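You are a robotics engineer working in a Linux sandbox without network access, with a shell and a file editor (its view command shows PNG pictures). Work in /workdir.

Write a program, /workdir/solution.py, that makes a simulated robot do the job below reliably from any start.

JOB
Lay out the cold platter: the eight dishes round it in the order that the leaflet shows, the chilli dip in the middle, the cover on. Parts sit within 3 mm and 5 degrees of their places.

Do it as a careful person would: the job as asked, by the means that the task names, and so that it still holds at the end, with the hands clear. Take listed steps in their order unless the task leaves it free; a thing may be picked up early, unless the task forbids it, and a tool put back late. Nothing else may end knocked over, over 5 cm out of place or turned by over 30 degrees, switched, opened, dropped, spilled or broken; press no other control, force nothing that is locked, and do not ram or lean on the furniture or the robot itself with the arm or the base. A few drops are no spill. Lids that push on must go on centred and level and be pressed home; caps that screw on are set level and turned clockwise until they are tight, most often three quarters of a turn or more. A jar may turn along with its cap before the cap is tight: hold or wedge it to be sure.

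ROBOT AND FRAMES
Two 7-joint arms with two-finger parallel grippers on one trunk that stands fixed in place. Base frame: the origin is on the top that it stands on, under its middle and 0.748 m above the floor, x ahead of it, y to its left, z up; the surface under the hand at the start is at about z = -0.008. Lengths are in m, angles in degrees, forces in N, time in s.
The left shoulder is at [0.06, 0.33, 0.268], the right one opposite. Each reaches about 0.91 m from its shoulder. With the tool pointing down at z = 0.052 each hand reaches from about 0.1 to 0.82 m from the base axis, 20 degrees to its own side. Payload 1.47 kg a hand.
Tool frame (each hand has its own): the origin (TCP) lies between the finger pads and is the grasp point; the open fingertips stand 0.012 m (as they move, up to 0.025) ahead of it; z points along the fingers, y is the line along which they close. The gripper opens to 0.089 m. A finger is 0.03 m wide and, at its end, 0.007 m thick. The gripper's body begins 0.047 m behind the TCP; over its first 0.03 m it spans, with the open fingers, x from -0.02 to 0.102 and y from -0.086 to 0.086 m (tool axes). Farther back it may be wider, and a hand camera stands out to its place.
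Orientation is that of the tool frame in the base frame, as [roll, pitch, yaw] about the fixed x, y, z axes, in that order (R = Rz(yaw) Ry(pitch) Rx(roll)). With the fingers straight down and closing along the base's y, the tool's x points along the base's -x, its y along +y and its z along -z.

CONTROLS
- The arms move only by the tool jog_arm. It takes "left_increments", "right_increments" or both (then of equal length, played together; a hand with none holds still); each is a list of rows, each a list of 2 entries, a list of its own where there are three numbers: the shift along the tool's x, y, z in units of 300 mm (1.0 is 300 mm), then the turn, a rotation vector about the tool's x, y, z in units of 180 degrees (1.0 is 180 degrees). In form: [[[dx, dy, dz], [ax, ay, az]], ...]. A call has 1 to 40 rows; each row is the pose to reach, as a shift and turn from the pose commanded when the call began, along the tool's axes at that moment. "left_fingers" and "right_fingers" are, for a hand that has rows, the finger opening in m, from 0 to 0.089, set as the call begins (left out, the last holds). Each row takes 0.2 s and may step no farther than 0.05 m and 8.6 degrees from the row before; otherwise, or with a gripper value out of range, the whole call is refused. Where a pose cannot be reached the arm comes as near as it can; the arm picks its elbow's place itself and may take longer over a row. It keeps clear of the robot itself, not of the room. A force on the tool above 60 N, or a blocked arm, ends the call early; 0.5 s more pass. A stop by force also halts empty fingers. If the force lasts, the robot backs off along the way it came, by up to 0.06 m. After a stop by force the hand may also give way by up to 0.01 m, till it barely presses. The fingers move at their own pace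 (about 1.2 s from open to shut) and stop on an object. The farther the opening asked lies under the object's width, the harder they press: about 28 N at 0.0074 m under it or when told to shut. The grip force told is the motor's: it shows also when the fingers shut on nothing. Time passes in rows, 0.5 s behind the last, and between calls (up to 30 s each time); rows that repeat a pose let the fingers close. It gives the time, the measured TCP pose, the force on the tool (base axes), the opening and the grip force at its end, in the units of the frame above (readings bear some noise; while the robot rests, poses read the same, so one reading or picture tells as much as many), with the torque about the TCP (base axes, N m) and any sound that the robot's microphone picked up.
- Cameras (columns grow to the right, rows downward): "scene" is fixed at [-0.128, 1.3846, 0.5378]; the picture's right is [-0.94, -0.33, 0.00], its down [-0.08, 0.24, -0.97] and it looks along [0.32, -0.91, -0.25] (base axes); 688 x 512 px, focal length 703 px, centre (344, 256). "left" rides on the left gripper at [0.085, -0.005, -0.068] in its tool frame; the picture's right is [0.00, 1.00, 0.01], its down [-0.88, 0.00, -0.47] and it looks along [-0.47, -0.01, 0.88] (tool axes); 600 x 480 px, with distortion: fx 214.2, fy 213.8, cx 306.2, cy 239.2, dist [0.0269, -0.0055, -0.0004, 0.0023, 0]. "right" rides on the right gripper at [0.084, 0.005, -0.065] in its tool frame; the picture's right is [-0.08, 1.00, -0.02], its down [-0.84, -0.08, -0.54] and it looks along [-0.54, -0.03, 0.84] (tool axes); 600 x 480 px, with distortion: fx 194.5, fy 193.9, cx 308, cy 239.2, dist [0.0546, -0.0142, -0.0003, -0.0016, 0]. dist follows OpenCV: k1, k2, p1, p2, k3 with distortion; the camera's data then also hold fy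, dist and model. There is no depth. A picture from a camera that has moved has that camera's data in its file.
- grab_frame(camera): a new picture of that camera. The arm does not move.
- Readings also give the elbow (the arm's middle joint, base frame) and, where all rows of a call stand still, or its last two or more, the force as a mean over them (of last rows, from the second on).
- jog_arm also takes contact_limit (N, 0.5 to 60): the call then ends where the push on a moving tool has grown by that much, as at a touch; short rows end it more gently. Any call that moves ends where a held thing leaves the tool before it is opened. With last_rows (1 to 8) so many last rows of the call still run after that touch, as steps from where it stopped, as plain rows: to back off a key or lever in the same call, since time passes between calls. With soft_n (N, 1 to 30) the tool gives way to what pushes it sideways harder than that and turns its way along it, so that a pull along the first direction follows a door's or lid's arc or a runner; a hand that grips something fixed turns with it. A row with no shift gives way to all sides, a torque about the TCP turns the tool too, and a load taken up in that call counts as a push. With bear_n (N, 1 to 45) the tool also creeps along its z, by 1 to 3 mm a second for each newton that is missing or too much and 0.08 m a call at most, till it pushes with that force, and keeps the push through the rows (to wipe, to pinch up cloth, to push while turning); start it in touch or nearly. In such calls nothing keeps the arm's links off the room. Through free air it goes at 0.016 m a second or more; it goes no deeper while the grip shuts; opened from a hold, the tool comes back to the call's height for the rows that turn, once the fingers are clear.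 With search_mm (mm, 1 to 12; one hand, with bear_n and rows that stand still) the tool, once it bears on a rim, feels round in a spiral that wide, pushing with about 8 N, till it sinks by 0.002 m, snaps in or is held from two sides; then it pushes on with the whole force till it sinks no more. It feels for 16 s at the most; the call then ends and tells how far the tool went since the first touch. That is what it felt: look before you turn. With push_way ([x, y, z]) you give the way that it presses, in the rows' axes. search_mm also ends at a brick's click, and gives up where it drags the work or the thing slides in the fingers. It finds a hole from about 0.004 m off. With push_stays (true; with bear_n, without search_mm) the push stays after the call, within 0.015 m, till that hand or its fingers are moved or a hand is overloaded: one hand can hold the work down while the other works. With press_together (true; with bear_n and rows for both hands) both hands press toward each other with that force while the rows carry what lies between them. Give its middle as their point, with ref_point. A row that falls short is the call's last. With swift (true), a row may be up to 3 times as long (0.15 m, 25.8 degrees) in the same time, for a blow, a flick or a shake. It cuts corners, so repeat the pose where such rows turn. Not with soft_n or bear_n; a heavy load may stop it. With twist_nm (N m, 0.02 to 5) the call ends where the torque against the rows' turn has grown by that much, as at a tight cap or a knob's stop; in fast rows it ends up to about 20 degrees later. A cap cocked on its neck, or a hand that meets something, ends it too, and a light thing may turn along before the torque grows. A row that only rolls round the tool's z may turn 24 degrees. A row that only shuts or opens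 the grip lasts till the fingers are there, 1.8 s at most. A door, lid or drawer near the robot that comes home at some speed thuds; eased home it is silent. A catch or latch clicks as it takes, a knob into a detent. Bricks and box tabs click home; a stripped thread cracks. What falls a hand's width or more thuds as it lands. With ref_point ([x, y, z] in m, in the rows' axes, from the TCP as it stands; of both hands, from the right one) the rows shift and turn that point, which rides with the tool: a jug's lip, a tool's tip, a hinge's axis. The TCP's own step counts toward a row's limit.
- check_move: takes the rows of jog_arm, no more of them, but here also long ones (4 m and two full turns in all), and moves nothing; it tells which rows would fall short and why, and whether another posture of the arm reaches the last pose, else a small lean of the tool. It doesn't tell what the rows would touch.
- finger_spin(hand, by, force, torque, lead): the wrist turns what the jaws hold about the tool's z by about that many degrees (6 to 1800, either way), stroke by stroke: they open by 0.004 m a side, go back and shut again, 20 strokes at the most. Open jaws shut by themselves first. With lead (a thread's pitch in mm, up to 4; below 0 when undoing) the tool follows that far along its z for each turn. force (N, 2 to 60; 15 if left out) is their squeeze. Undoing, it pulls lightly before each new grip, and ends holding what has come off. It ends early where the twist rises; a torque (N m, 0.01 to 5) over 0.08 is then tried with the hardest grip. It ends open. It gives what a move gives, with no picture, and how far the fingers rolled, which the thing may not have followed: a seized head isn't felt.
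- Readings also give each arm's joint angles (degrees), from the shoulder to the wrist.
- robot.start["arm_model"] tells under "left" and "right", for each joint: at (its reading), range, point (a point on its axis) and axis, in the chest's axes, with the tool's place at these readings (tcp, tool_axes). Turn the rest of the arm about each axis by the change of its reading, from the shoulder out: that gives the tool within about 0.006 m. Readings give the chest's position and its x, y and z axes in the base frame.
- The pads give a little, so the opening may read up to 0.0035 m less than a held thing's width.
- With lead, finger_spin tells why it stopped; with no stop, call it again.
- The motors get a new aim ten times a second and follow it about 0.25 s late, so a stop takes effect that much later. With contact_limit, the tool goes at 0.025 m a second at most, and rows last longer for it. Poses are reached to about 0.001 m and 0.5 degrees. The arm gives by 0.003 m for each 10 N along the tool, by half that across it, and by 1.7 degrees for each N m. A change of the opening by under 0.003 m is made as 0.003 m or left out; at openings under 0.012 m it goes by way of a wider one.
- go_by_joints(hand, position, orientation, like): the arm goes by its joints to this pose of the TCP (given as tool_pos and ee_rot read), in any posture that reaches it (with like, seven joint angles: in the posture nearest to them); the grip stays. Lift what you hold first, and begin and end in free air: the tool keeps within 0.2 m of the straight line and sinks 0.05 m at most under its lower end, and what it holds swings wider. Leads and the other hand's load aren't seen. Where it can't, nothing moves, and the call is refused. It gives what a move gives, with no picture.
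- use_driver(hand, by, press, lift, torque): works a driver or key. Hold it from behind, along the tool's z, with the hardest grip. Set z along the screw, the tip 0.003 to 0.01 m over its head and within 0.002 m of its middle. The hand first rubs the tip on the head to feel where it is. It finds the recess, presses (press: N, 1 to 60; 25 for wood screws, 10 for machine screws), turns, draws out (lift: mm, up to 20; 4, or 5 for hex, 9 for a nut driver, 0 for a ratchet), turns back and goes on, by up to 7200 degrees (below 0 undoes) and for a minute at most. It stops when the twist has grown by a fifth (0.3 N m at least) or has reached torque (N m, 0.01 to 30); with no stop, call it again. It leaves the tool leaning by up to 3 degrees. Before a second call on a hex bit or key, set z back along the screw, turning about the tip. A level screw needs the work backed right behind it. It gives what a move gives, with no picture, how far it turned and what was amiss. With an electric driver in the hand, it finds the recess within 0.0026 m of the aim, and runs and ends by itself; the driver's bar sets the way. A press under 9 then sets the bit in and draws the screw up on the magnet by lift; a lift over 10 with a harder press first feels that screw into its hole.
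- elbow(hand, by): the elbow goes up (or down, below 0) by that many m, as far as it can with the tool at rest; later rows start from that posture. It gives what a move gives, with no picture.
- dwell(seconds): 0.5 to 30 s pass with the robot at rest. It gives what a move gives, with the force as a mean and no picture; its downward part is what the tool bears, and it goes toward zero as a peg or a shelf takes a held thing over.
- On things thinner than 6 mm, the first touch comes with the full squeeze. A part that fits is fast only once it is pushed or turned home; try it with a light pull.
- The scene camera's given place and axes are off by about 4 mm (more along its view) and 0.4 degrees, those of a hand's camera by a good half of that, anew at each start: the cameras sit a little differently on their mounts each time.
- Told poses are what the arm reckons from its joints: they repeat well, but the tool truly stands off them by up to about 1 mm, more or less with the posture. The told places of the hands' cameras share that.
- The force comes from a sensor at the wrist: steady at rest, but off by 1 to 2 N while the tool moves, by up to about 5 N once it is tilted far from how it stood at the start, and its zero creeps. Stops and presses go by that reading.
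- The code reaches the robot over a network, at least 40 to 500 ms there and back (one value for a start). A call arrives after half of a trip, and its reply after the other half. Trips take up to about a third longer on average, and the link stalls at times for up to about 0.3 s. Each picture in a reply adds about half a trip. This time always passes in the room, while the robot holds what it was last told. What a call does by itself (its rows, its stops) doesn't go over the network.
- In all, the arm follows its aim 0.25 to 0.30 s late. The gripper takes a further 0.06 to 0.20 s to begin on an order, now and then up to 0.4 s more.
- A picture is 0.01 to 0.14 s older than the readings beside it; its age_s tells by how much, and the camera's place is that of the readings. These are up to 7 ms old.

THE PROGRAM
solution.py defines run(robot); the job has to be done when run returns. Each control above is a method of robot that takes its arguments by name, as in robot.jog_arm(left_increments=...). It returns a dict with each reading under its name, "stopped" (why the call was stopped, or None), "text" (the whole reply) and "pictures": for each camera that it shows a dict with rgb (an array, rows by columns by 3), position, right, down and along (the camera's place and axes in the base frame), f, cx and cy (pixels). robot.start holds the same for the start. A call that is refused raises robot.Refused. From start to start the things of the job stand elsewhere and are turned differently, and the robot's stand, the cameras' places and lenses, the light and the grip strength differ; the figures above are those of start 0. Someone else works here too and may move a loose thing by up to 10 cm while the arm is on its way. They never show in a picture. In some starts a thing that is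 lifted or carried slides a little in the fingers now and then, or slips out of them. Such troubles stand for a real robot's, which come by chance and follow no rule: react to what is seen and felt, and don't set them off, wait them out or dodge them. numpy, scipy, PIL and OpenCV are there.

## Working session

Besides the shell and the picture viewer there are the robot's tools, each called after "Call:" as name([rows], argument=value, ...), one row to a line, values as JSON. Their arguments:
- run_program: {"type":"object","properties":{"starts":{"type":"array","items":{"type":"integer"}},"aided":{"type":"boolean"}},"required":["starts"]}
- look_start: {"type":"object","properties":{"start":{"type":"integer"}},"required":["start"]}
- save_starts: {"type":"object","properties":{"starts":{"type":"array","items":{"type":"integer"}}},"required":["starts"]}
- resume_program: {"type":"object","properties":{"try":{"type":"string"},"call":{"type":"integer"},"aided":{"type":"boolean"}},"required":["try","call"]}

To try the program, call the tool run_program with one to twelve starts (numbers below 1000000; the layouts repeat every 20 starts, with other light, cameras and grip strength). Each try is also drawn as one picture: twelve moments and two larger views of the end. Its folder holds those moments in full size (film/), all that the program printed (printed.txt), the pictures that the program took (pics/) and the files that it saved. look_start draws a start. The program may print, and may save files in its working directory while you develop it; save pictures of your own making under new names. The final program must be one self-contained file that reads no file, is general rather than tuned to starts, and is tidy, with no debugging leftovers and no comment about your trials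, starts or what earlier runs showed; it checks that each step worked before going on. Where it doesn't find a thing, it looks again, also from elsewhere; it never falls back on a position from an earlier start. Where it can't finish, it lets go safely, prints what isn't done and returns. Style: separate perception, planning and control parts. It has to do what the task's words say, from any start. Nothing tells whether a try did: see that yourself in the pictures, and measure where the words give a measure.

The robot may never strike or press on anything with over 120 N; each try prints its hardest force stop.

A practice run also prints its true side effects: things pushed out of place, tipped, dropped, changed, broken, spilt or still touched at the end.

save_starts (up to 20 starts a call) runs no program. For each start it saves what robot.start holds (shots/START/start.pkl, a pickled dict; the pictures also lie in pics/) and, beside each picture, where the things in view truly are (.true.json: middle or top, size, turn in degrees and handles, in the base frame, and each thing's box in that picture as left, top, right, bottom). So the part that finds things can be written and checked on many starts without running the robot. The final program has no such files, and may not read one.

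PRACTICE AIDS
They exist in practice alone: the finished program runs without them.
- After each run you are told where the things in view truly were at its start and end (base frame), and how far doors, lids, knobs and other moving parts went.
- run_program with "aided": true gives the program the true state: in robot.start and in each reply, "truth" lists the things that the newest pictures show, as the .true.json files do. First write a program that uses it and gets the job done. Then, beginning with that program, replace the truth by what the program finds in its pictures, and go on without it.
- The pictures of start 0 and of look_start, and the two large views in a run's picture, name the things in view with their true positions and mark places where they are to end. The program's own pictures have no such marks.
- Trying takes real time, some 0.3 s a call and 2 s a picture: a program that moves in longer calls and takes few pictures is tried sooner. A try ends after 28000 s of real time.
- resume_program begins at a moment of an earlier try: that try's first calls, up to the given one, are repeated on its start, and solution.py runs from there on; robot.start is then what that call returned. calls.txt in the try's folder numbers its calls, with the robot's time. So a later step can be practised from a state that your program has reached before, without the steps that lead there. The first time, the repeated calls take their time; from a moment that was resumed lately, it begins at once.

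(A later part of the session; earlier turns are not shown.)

View /tmp/m_scene.png

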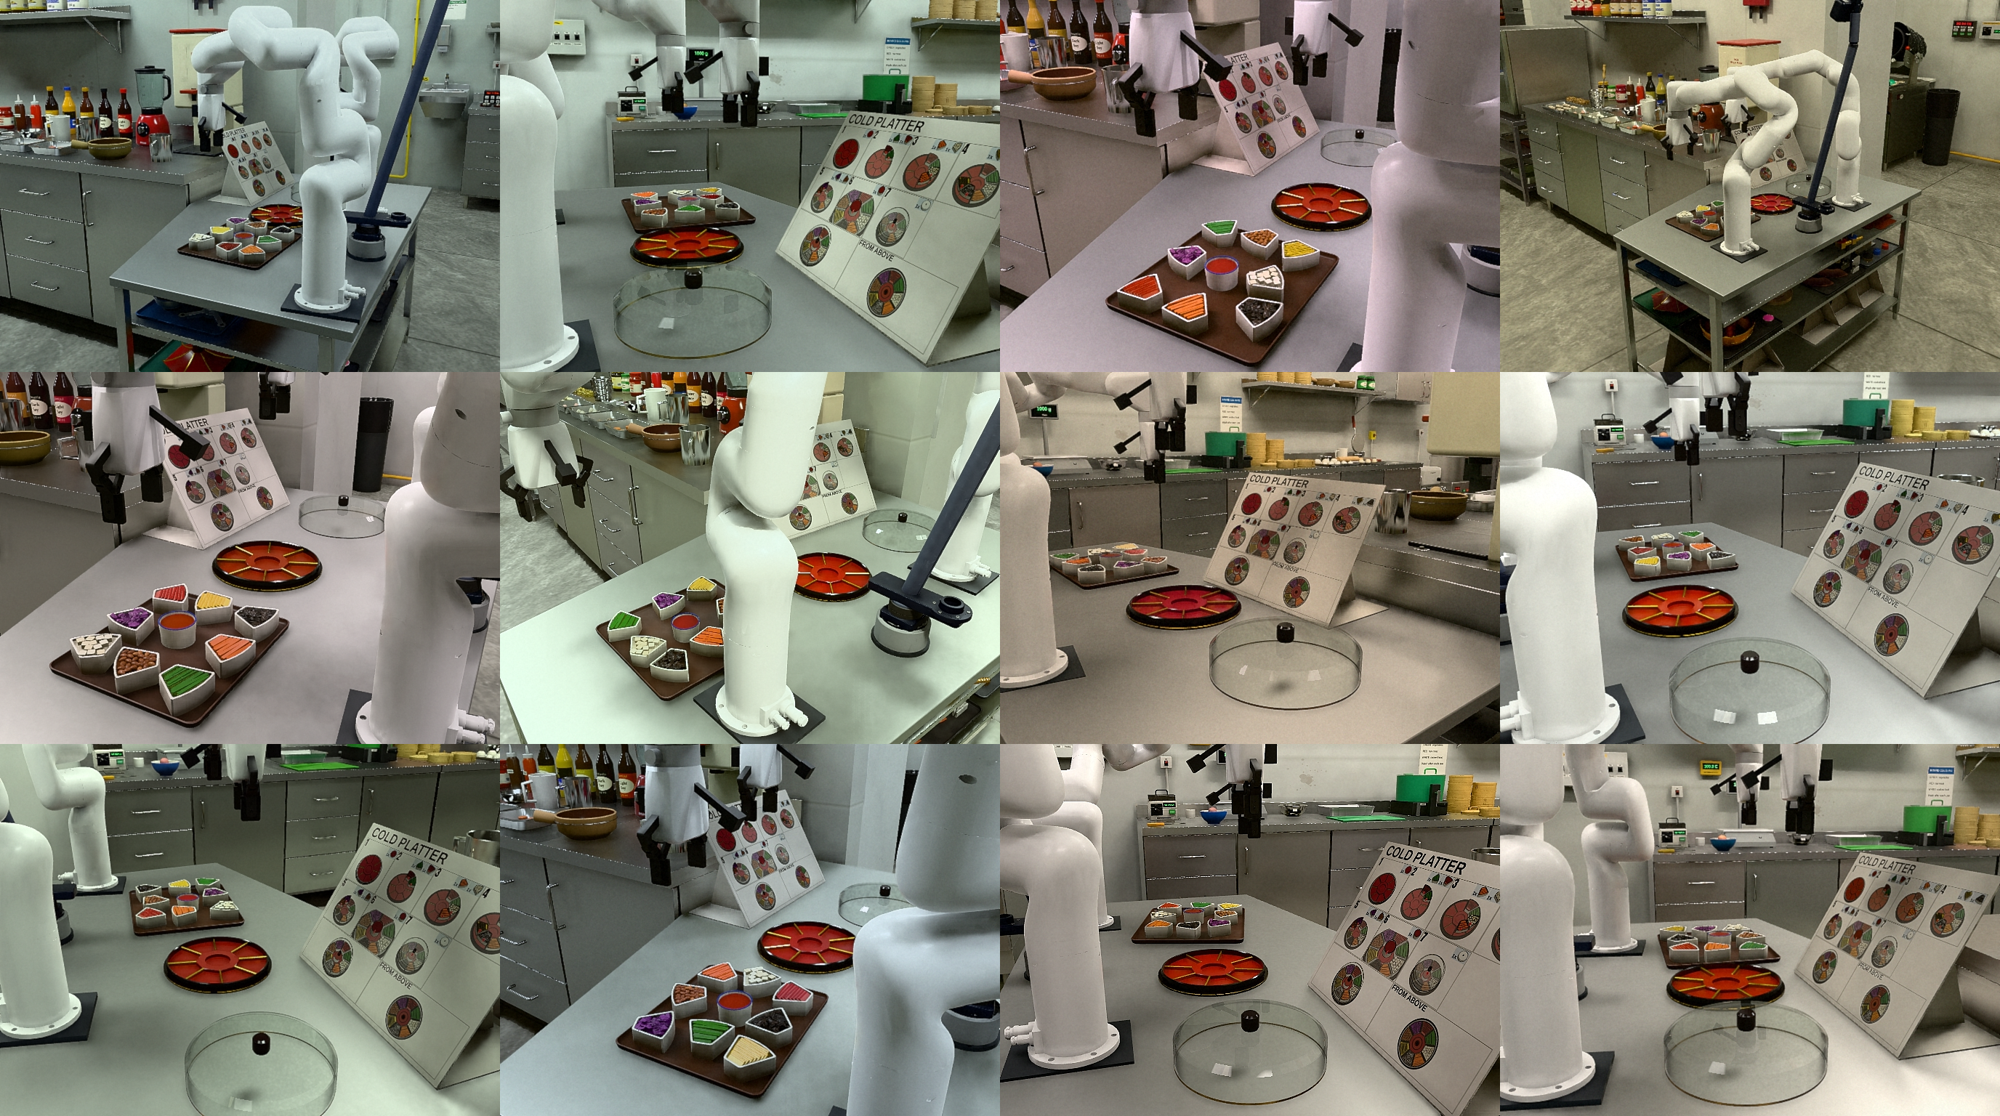

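View /tmp/m_left.png

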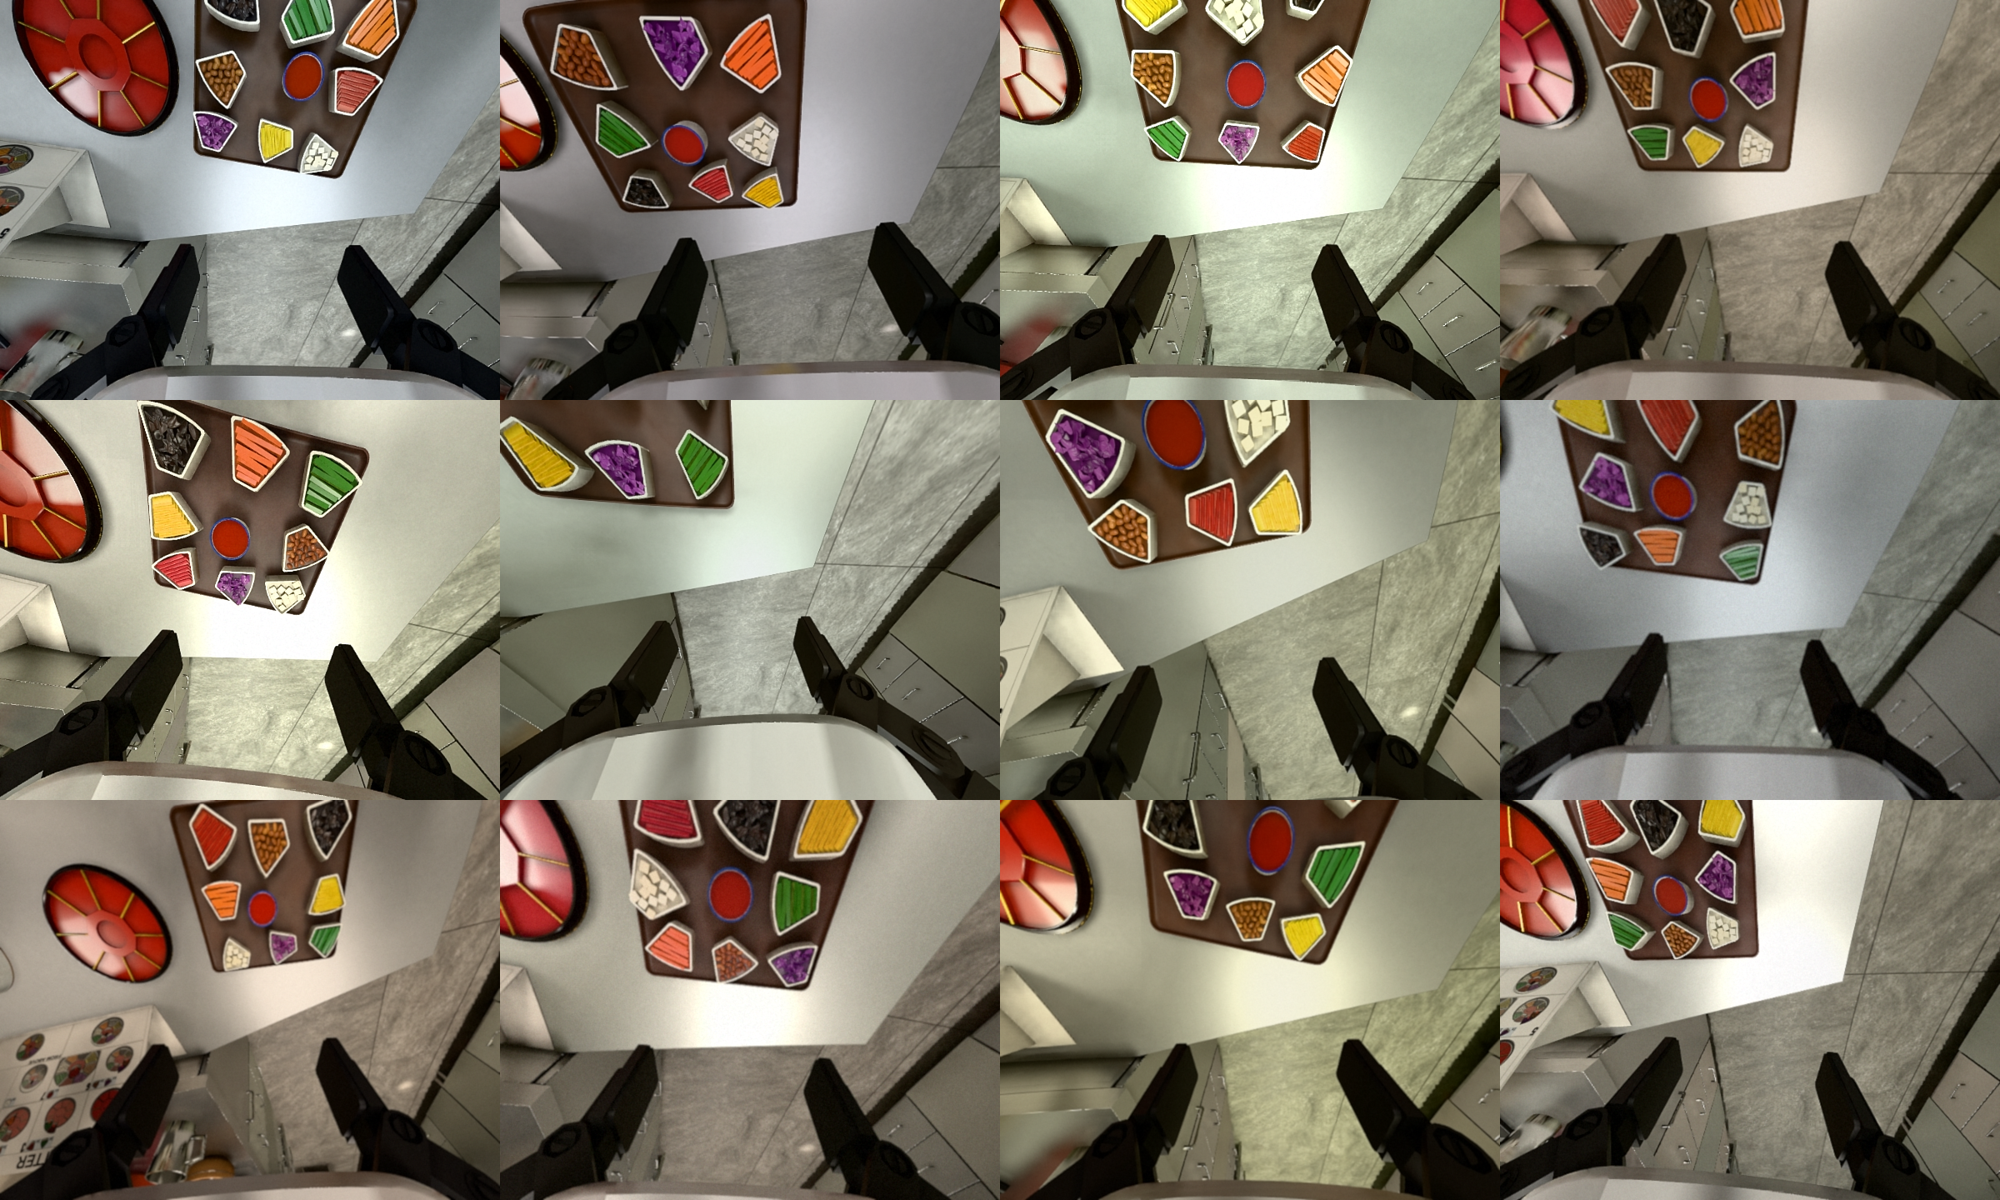

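```bash
cd /workdir; python3 -c "
from PIL import Image
a=Image.open('shots/7/pics/000_scene.png').crop((390,110,688,450)).resize((894,1020),Image.LANCZOS)
b=Image.open('shots/1/pics/000_scene.png').crop((390,140,688,480)).resize((894,1020),Image.LANCZOS)
M=Image.new('RGB',(1788,1020));M.paste(a,(0,0));M.paste(b,(894,0));M.save('/tmp/l.png')
"
```

```text
(no output)
```

View /tmp/l.png

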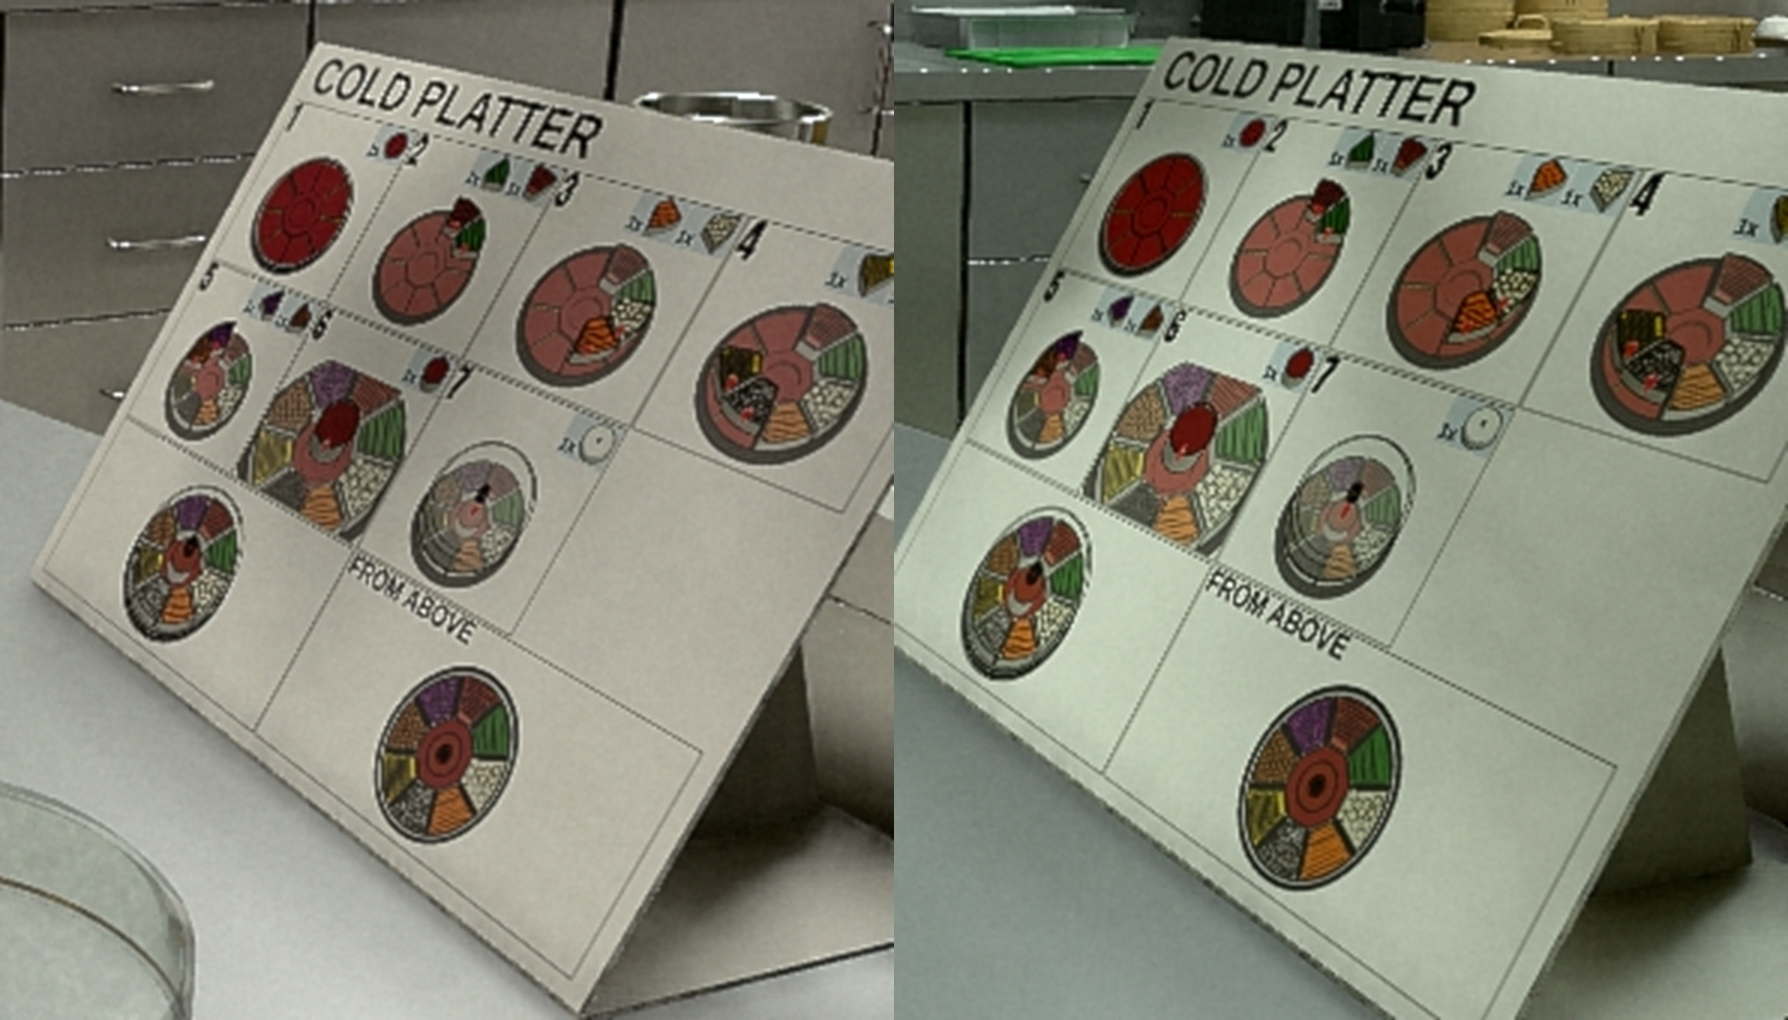

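Call:
look_start(start=7)

```text
clock: 0.0
left_tool_pos: [0.4676, 0.3671, 0.2334]
left_ee_rot: [-179.7, -0.1, -179.9]
left_wrist_force: [0.0, 0.0, 0.0]
left_ft_torque: [0.0, 0.0, 0.0]
left_gripper_width: 0.0888
left_grip_force: 0.0
left_joint angles: [80.7, -46.6, -68.1, 125.0, -42.9, 80.1, -149.8]
left_elbow: [0.0761, 0.5351, 0.483]
right_tool_pos: [0.3807, -0.0922, 0.3387]
right_ee_rot: [-179.9, 0.0, -180.0]
right_wrist_force: [0.0, 0.0, 0.0]
right_ft_torque: [0.0, 0.0, 0.0]
right_gripper_width: 0.0888
right_grip_force: 0.0
right_joint angles: [46.7, -15.6, -8.6, 114.7, -2.4, 80.8, -141.3]
right_elbow: [0.0459, -0.3559, 0.564]
chest position: [-0.0001, -0.0002, 0.268]
chest axes: [[1.0, -0.0001, 0.0], [0.0001, 1.0, 0.0], [0.0, 0.0, 1.0]]
pictures: runs/002_start7/pics/000_scene.png, runs/002_start7/pics/000_right.png, runs/002_start7/pics/000_left.png
```

View /workdir/runs/002_start7/pics/000_scene.png

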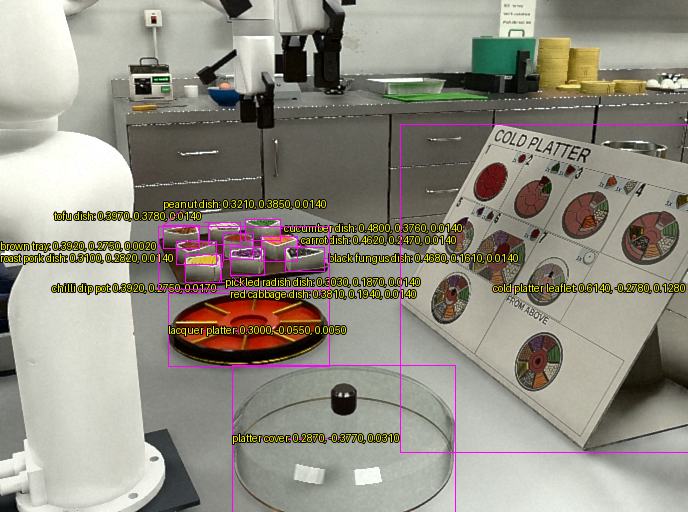

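```bash
cd /workdir; python3 -c "
from PIL import Image
for c in ['scene','right']:
    ims=[Image.open(f'shots/{s}/pics/000_{c}.png') for s in (range(12,20) if c=='scene' else range(0,12))]
    w,h=ims[0].size
    n=(len(ims)+3)//4
    M=Image.new('RGB',(w*4,h*n))
    for i,m in enumerate(ims): M.paste(m,(i%4*w,i//4*h))
    M.resize((2000,int(2000*h*n/(w*4)))).save(f'/tmp/m_{c}.png')
"
```

```text
(no output)
```

View /tmp/m_scene.png

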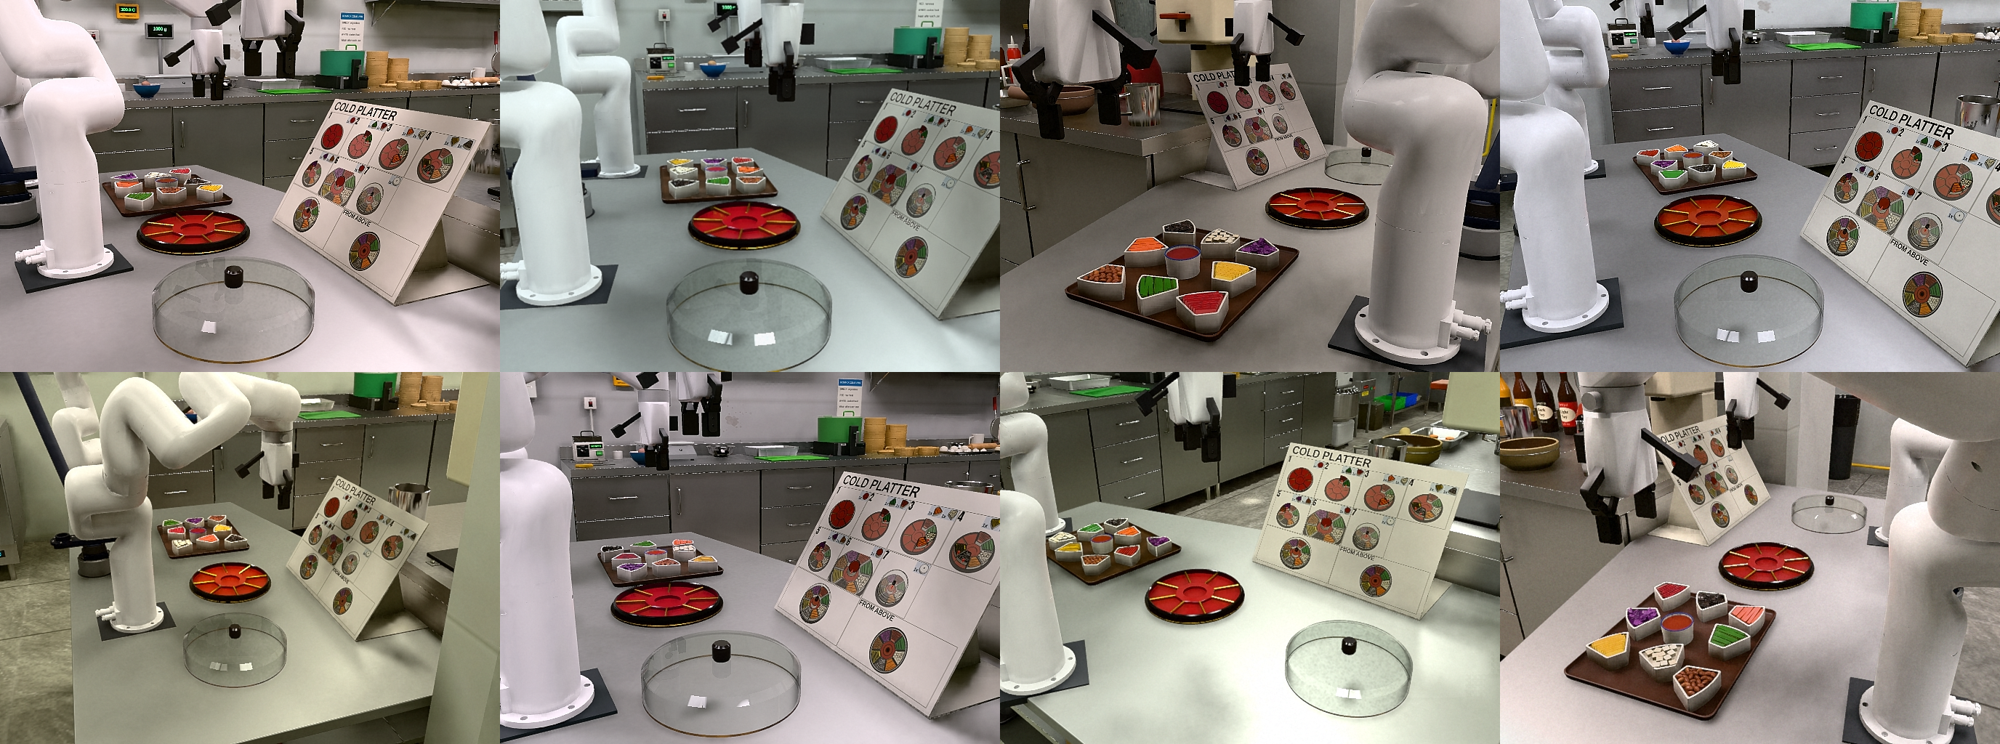

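View /tmp/m_right.png

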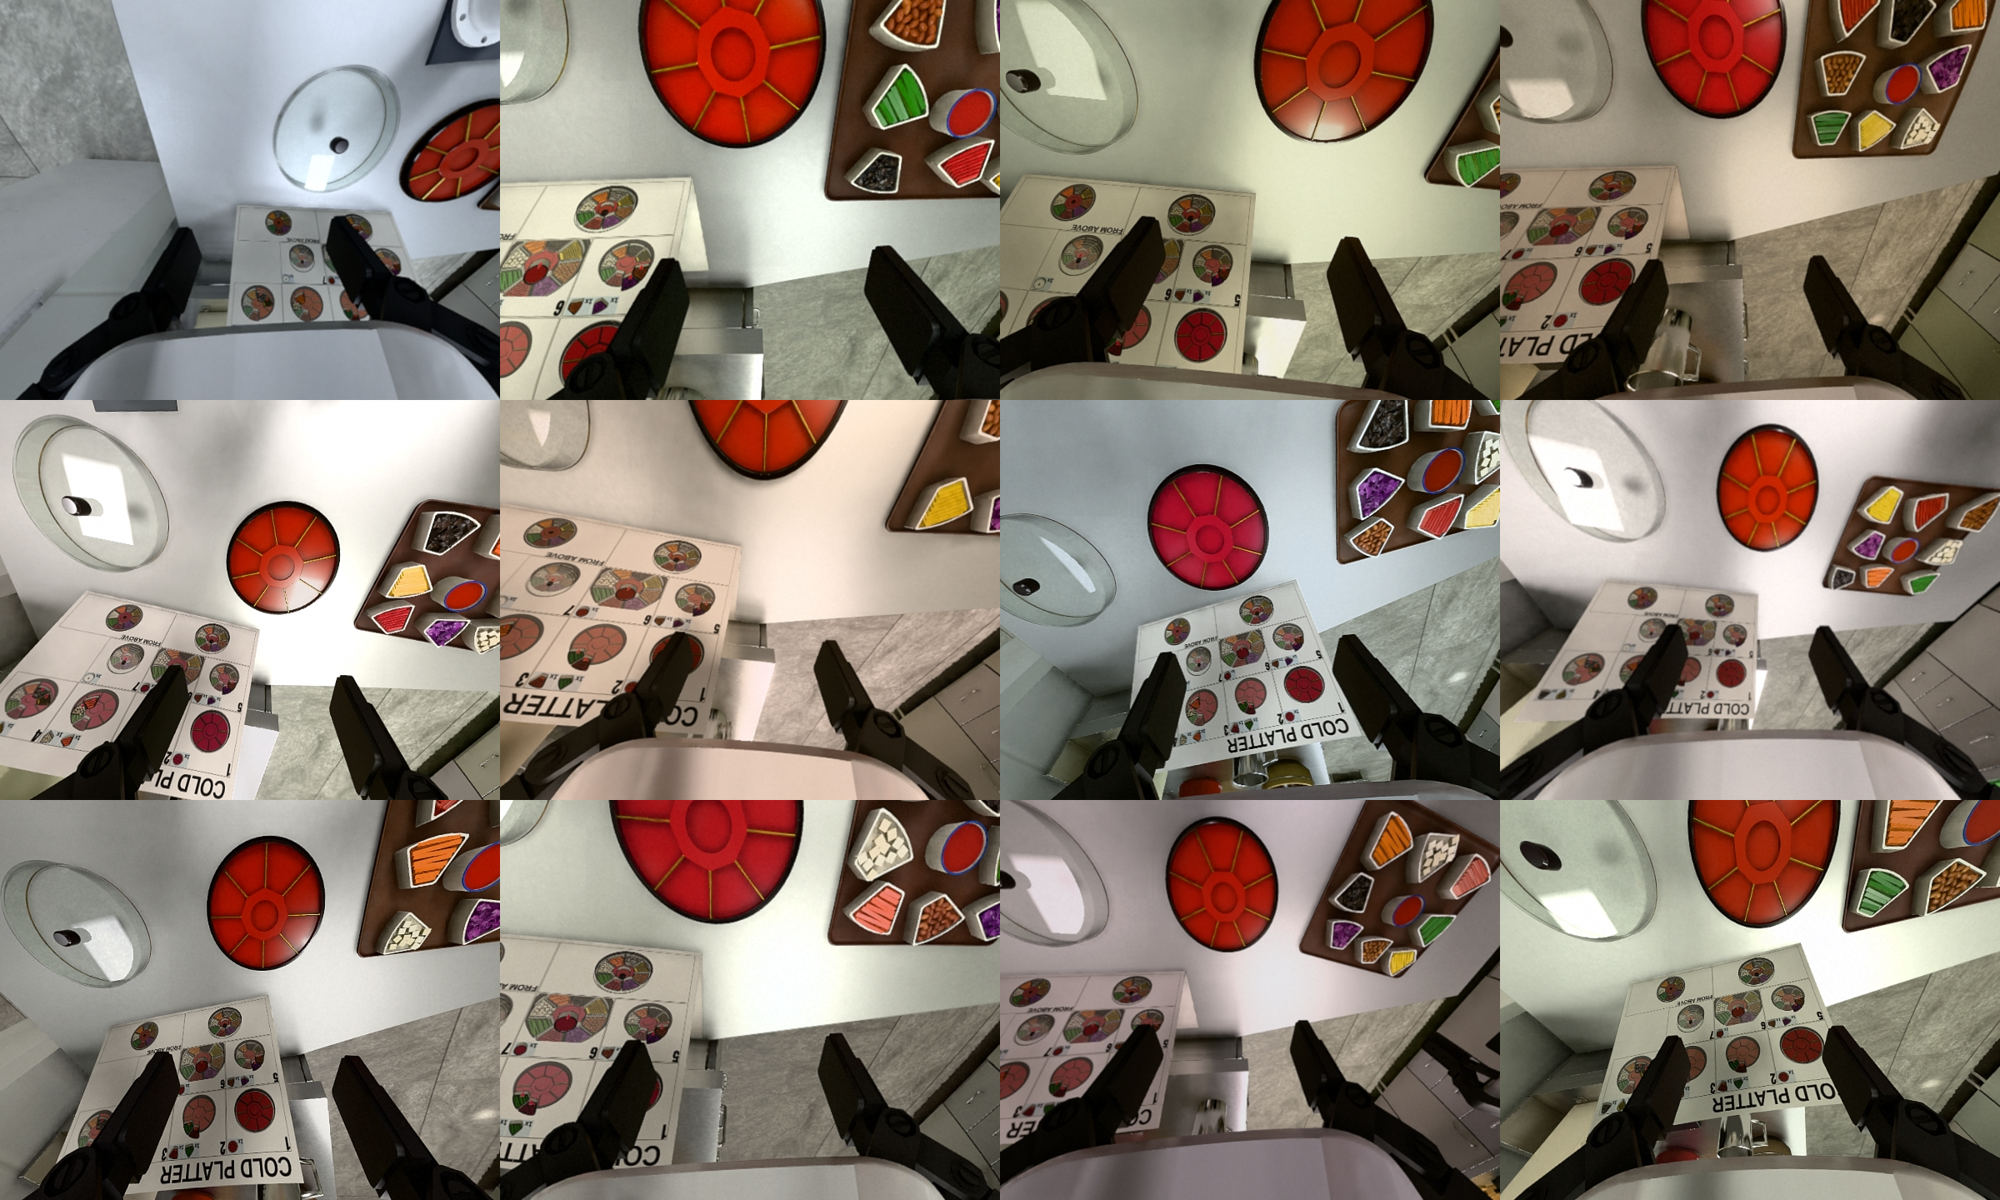

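```bash
mkdir -p /workdir/dev; cd /workdir; cat > dev/base.py <<'E'
import numpy as np, pickle, time
from scipy.spatial.transform import Rotation as Rot
def pose_of(r,h):
    return np.array(r[h+'_tool_pos']), Rot.from_euler('xyz',r[h+'_ee_rot'],degrees=True).as_matrix()
def down(yaw,pitch=0):
    return (Rot.from_euler('z',yaw,degrees=True)*Rot.from_euler('x',180,degrees=True)*Rot.from_euler('y',pitch,degrees=True)).as_matrix()
SH={'left':np.array([.06,.33]),'right':np.array([.06,-.33])}
def wrap(a): return (a+180)%360-180
class Bot:
    def __init__(s,robot):
        s.robot=robot; s.r=robot.start; s.log=[]
    def keep(s,tag,r):
        s.r=r; s.log.append((tag,r)); return r
    def move(s,h,p,yaw,pitch=0,fingers=None,step=.04,**kw):
        p=np.array(p,float)
        p0,R0=pose_of(s.r,h)
        az=lambda q: np.degrees(np.arctan2(q[1]-SH[h][1],q[0]-SH[h][0]))
        y0=np.degrees(np.arctan2(R0[0,1],-R0[1,1])); y0=az(p0)+wrap(y0-az(p0))
        j7=s.r[h+'_joint angles'][6]*(1 if h=='left' else -1)
        y0=az(p0)+j7+wrap(y0-az(p0)-j7)
        y1=az(p)+wrap(yaw-az(p))
        t0=Rot.from_matrix(down(y0).T@R0).as_rotvec(); t1=np.radians([0,pitch,0])
        n=int(max(1,np.ceil(np.linalg.norm(p-p0)/step),np.ceil((abs(y1-y0)+np.degrees(np.linalg.norm(t1-t0)))/8.3)))
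        P=[(p0+(p-p0)*u,down(y0+(y1-y0)*u)@Rot.from_rotvec(t0+(t1-t0)*u).as_matrix()) for u in np.arange(1,n+1)/n]
        for i in range(0,n,40):
            rows=[[list(R0.T@(q-p0)/.3),list(Rot.from_matrix(R0.T@R).as_rotvec()/np.pi)] for q,R in P[i:i+40]]
            a={h+'_increments':rows}
            if fingers is not None: a[h+'_fingers']=fingers
            t=time.time()
            r=s.keep('move',s.robot.jog_arm(**a,**kw))
            p0,R0=P[min(n,i+40)-1]
        q,R=pose_of(r,h)
        print('move',h,n,'rows',np.round((q-p)*1000,1),np.round(Rot.from_matrix(P[-1][1].T@R).as_rotvec(degrees=True),2),r['stopped'],list(r['pictures']),r[h+'_joint angles'],r[h+'_wrist_force'],r[h+'_gripper_width'],r[h+'_grip_force'],r['clock'],round(time.time()-t,1))
        return r
    def look(s,h,tag='look'):
        t=time.time()
        r=s.robot.grab_frame(camera=h)
        s.log.append((tag,dict(s.r,**r)))
        print('look',round(time.time()-t,1))
        return r
    def save(s):
        pickle.dump(s.log,open('log.pkl','wb'))
def things(r):
    t=r['truth']
    if isinstance(t,dict): t=t['things']
    return {x['name']:x for x in t}
E
cat dev/base.py > solution.py; cat >> solution.py <<'E'
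def run(robot):
    b=Bot(robot); b.log.append(('start',robot.start))
    print(robot.start['truth'])
    T=things(robot.start)
    tr=np.array(T['brown tray']['centre']); pl=np.array(T['lacquer platter']['centre'])
    r=b.move('right',[.3,-.4,.25],90)
    print(r['text']); print(r.keys())
    r=b.look('right'); print(r['text'],r.keys())
    for yaw in (-120,-40,40,120):
        d=np.array([np.cos(np.radians(yaw)),np.sin(np.radians(yaw)),0])
        b.move('left',tr+[0,0,.15]-d*.04,yaw,15); b.look('left','tray')
    for yaw in (120,40,-40,-120):
        d=np.array([np.cos(np.radians(yaw)),np.sin(np.radians(yaw)),0])
        b.move('left',pl+[0,0,.10]-d*.04,yaw-30,15); b.look('left','platter')
    b.move('left',pl+[0,0,.05],-90,0); b.look('left','platter')
    b.move('left',pl+[0,-.1,.05],-90,-20); b.look('left','platter')
    b.look('scene')
    b.save()
E
```

```text
(no output)
```

Call:
run_program(starts=[7], aided=true)

```text
start 7: the program ran to its end; ended at 42 s after 23 calls; force stops 0; side effects: none; picture: runs/003_start7/film.png
truly, at the start (base frame, m): lacquer platter middle [0.3, -0.055, 0.005], turned -137.0 degrees; roast pork dish middle [0.31, 0.282, 0.014], turned -148.0 degrees; cucumber dish middle [0.48, 0.376, 0.014], turned 108.0 degrees; tofu dish middle [0.397, 0.378, 0.014], turned -92.0 degrees; carrot dish middle [0.462, 0.247, 0.014], turned 94.0 degrees; black fungus dish middle [0.468, 0.161, 0.014], turned -170.0 degrees; pickled radish dish middle [0.303, 0.187, 0.014], turned -110.0 degrees; peanut dish middle [0.321, 0.385, 0.014], turned 12.0 degrees; red cabbage dish middle [0.381, 0.194, 0.014], turned -110.0 degrees; chilli dip pot middle [0.392, 0.275, 0.017], turned 26.0 degrees; platter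 cover middle [0.287, -0.377, 0.031], turned -93.0 degrees; brown tray middle [0.392, 0.275, 0.002], turned -95.0 degrees; cold platter leaflet middle [0.614, -0.278, 0.128], turned -95.0 degrees
truly, at the end (base frame, m): lacquer platter middle [0.3, -0.055, 0.005], turned -137.0 degrees; roast pork dish middle [0.31, 0.282, 0.014], turned -148.0 degrees; cucumber dish middle [0.48, 0.376, 0.014], turned 108.0 degrees; tofu dish middle [0.397, 0.378, 0.014], turned -92.0 degrees; carrot dish middle [0.462, 0.247, 0.014], turned 94.0 degrees; black fungus dish middle [0.468, 0.161, 0.014], turned -170.0 degrees; pickled radish dish middle [0.303, 0.187, 0.014], turned -110.0 degrees; peanut dish middle [0.321, 0.385, 0.014], turned 12.0 degrees; red cabbage dish middle [0.381, 0.194, 0.014], turned -110.0 degrees; chilli dip pot middle [0.392, 0.275, 0.017], turned 26.0 degrees; platter cover middle [0.287, -0.377, 0.031], turned -93.0 degrees; cold platter leaflet middle [0.614, -0.278, 0.128], turned -95.0 degrees; brown tray middle [0.392, 0.275, 0.002], turned -95.0 degrees
ot: [180.0, -0.1, 89.8]
right_wrist_force: [-0.2, -0.2, 0.1]
right_ft_torque: [0.04, -0.02, 0.0]
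right_gripper_width: 0.0888
right_grip_force: 0.1
right_joint angles: [8.5, -49.7, -18.8, 150.6, -14.4, 77.9, -90.6]
right_elbow: [-0.1268, -0.3751, 0.496]
right joints allow a turn about the tool's z of: [360.0, -150.0]
chest position: [-0.0001, -0.0002, 0.268]
chest axes: [[1.0, -0.0001, 0.0], [0.0001, 1.0, 0.0], [0.0, 0.0, 1.0]]
dict_keys(['stopped', 'text', 'clock', 'left_tool_pos', 'left_ee_rot', 'left_wrist_force', 'left_ft_torque', 'left_gripper_width', 'left_grip_force', 'left_joint angles', 'left_elbow', 'right_tool_pos', 'right_ee_rot', 'right_wrist_force', 'right_ft_torque', 'right_gripper_width', 'right_grip_force', 'right_joint angles', 'right_elbow', "right joints allow a turn about the tool's z of", 'chest position', 'chest axes', 'truth', 'pictures'])
look 1.0
taken dict_keys(['stopped', 'text', 'taken', 'truth', 'pictures'])
move left 10 rows [-0.3 -0.2  0.3] [-0.1  0.2  0. ] None [] [74.1, -38.6, -72.9, 139.6, -25.6, 62.9, -98.7] [-0.1, -0.2, 0.2] 0.0888 0.0 7.2 2.1
look 1.0
move left 10 rows [-0.1  0.2 -0.3] [ 0.23  0.1  -0.1 ] None [] [32.4, -44.4, -36.6, 166.0, -23.7, 41.9, -21.8] [0.1, 0.1, -0.6] 0.0888 0.0 10.9 1.9
look 0.9
move left 10 rows [ 0.1 -0.3 -0.7] [ 0.03 -0.   -0.1 ] None [] [16.1, -31.2, 6.4, 161.3, -14.4, 43.5, 71.8] [-0.4, -0.1, -0.3] 0.0888 0.0 14.8 2.1
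look 1.0
move left 10 rows [ 0.3 -0.2  0.5] [-0.    0.1   0.39] None [] [0.7, -6.0, 18.8, 135.1, -8.9, 62.4, 143.8] [-0.3, -0.2, -0.2] 0.0888 0.1 18.7 2.0
look 0.8
move left 9 rows [ 0.2 -0.5 -0. ] [ 0.03  0.1  -0.1 ] None [] [31.1, 26.9, 34.5, 105.7, -23.1, 67.7, 166.4] [0.1, 0.3, 0.0] 0.0888 0.1 22.5 1.9
look 0.8
move left 10 rows [ 0.9  0.9 -0.6] [-0.13 -0.    0.1 ] None [] [19.9, 11.2, 48.7, 130.7, -34.4, 43.8, 103.3] [-0.2, 0.1, -0.1] 0.0888 0.0 26.3 2.0
look 0.9
move left 10 rows [-0.7 -0.6  0.8] [ 0.03  0.1  -0.1 ] None [] [23.0, -7.0, 38.1, 151.1, 19.1, 20.5, -25.6] [-0.1, 0.4, 0.4] 0.0888 0.1 30.2 1.9
look 0.9
move left 10 rows [ 0.   0.4 -0.7] [ 0.03  0.1  -0.1 ] None [] [20.9, 7.5, 26.9, 131.3, 15.9, 46.3, -113.6] [-0.3, 0.0, 0.0] 0.0888 0.1 34.0 1.9
look 0.7
move left 10 rows [0.  0.2 0.3] [ 0.1 -0.3  0. ] None [] [39.5, 14.4, 18.4, 131.7, -8.3, 35.1, -25.8] [0.1, -0.2, 0.1] 0.0888 0.0 37.8 2.1
look 1.0
move left 3 rows [ 0.7 -0.4  0.2] [-0.13  0.   -0.09] None [] [55.0, 41.0, 15.4, 87.3, -18.0, 72.8, -13.1] [0.2, -0.8, 0.6] 0.0888 0.0 40.2 1.2
look 0.8
look 1.0
```

```bash
cd /workdir; ls runs/003_start7 runs/003_start7/pics; head -c 1500 runs/003_start7/printed.txt; head -5 runs/003_start7/calls.txt | cut -c1-300; cat > dev/mont.py <<'E'
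import sys
from PIL import Image
def mont(ims,out,cols=4,W=2000):
    ims=[Image.open(i) if isinstance(i,str) else (Image.fromarray(i) if not isinstance(i,Image.Image) else i) for i in ims]
    w=max(i.size[0] for i in ims);h=max(i.size[1] for i in ims)
    n=(len(ims)+cols-1)//cols
    M=Image.new('RGB',(w*cols,h*n))
    for i,m in enumerate(ims): M.paste(m,(i%cols*w,i//cols*h))
    if W: M=M.resize((W,int(W*h*n/(w*cols))),Image.LANCZOS)
    M.save(out)
if __name__=='__main__':
    mont(sys.argv[4:],sys.argv[1],int(sys.argv[2]),int(sys.argv[3]))
E
python3 dev/mont.py /tmp/m.png 4 2000 $(ls runs/003_start7/pics/*.png | tail -12)
```

```text
runs/003_start7:
calls.txt
film
film.png
log.pkl
pics
printed.txt
solution.py

runs/003_start7/pics:
000_left.json
000_left.png
000_right.json
000_right.png
000_scene.json
000_scene.png
002_right.json
002_right.png
005_left.json
005_left.png
007_left.json
007_left.png
010_left.json
010_left.png
012_left.json
012_left.png
015_left.json
015_left.png
017_left.json
017_left.png
020_left.json
020_left.png
022_left.json
022_left.png
025_left.json
025_left.png
027_left.json
027_left.png
028_scene.json
028_scene.png
[{'name': 'lacquer platter', 'centre': [0.3, -0.055, 0.005], 'size': [0.218, 0.218, 0.019], 'yaw': -137.0, 'tilt': 0, 'foot_top_z': [-0.004, 0.015]}, {'name': 'roast pork dish', 'centre': [0.31, 0.282, 0.014], 'size': [0.07, 0.057, 0.029], 'yaw': -148.0, 'tilt': 0, 'foot_top_z': [-0.001, 0.028]}, {'name': 'cucumber dish', 'centre': [0.48, 0.376, 0.014], 'size': [0.07, 0.057, 0.029], 'yaw': 108.0, 'tilt': 0, 'foot_top_z': [-0.001, 0.028]}, {'name': 'tofu dish', 'centre': [0.397, 0.378, 0.014], 'size': [0.07, 0.057, 0.029], 'yaw': -92.0, 'tilt': 0, 'foot_top_z': [-0.001, 0.028]}, {'name': 'carrot dish', 'centre': [0.462, 0.247, 0.014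], 'size': [0.07, 0.057, 0.029], 'yaw': 94.0, 'tilt': 0, 'foot_top_z': [-0.001, 0.028]}, {'name': 'black fungus dish', 'centre': [0.468, 0.161, 0.014], 'size': [0.07, 0.057, 0.029], 'yaw': -170.0, 'tilt': 0, 'foot_top_z': [-0.001, 0.028]}, {'name': 'pickled radish dish', 'centre': [0.303, 0.187, 0.014], 'size': [0.07, 0.057, 0.029], 'yaw': -110.0, 'tilt': 0, 'foot_top_z': [-0.001, 0.028]}, {'name': 'peanut dish', 'centre': [0.321, 0.385, 0.014], 'size': [0.07, 0.057, 0.029], 'yaw': 12.0, 'tilt': 0, 'foot_top_z': [-0.001, 0.028]}, {'name': 'red cabbage dish', 'centre': [0.381, 0.194, 0.014], 'size': [0.07, 0.057, 0.029], 'yaw': -110.0, 'tilt': 0, 'foot_top_z': [-0.001, 0.028]}, {'name': 'chilli dip pot', 'centre': [0.392, 0.275, 0.017], 'size': [0.055, 0.055, 0.035], 'yaw': 26.0, 'tilt': 0, 'foot_top_z': [-0.001, 0.034]}, {'name': 'platter cover', 'c1 3.1 s jog_arm
2 3.6 s grab_frame
3 7.2 s jog_arm
4 7.6 s grab_frame
5 10.9 s jog_arm
```

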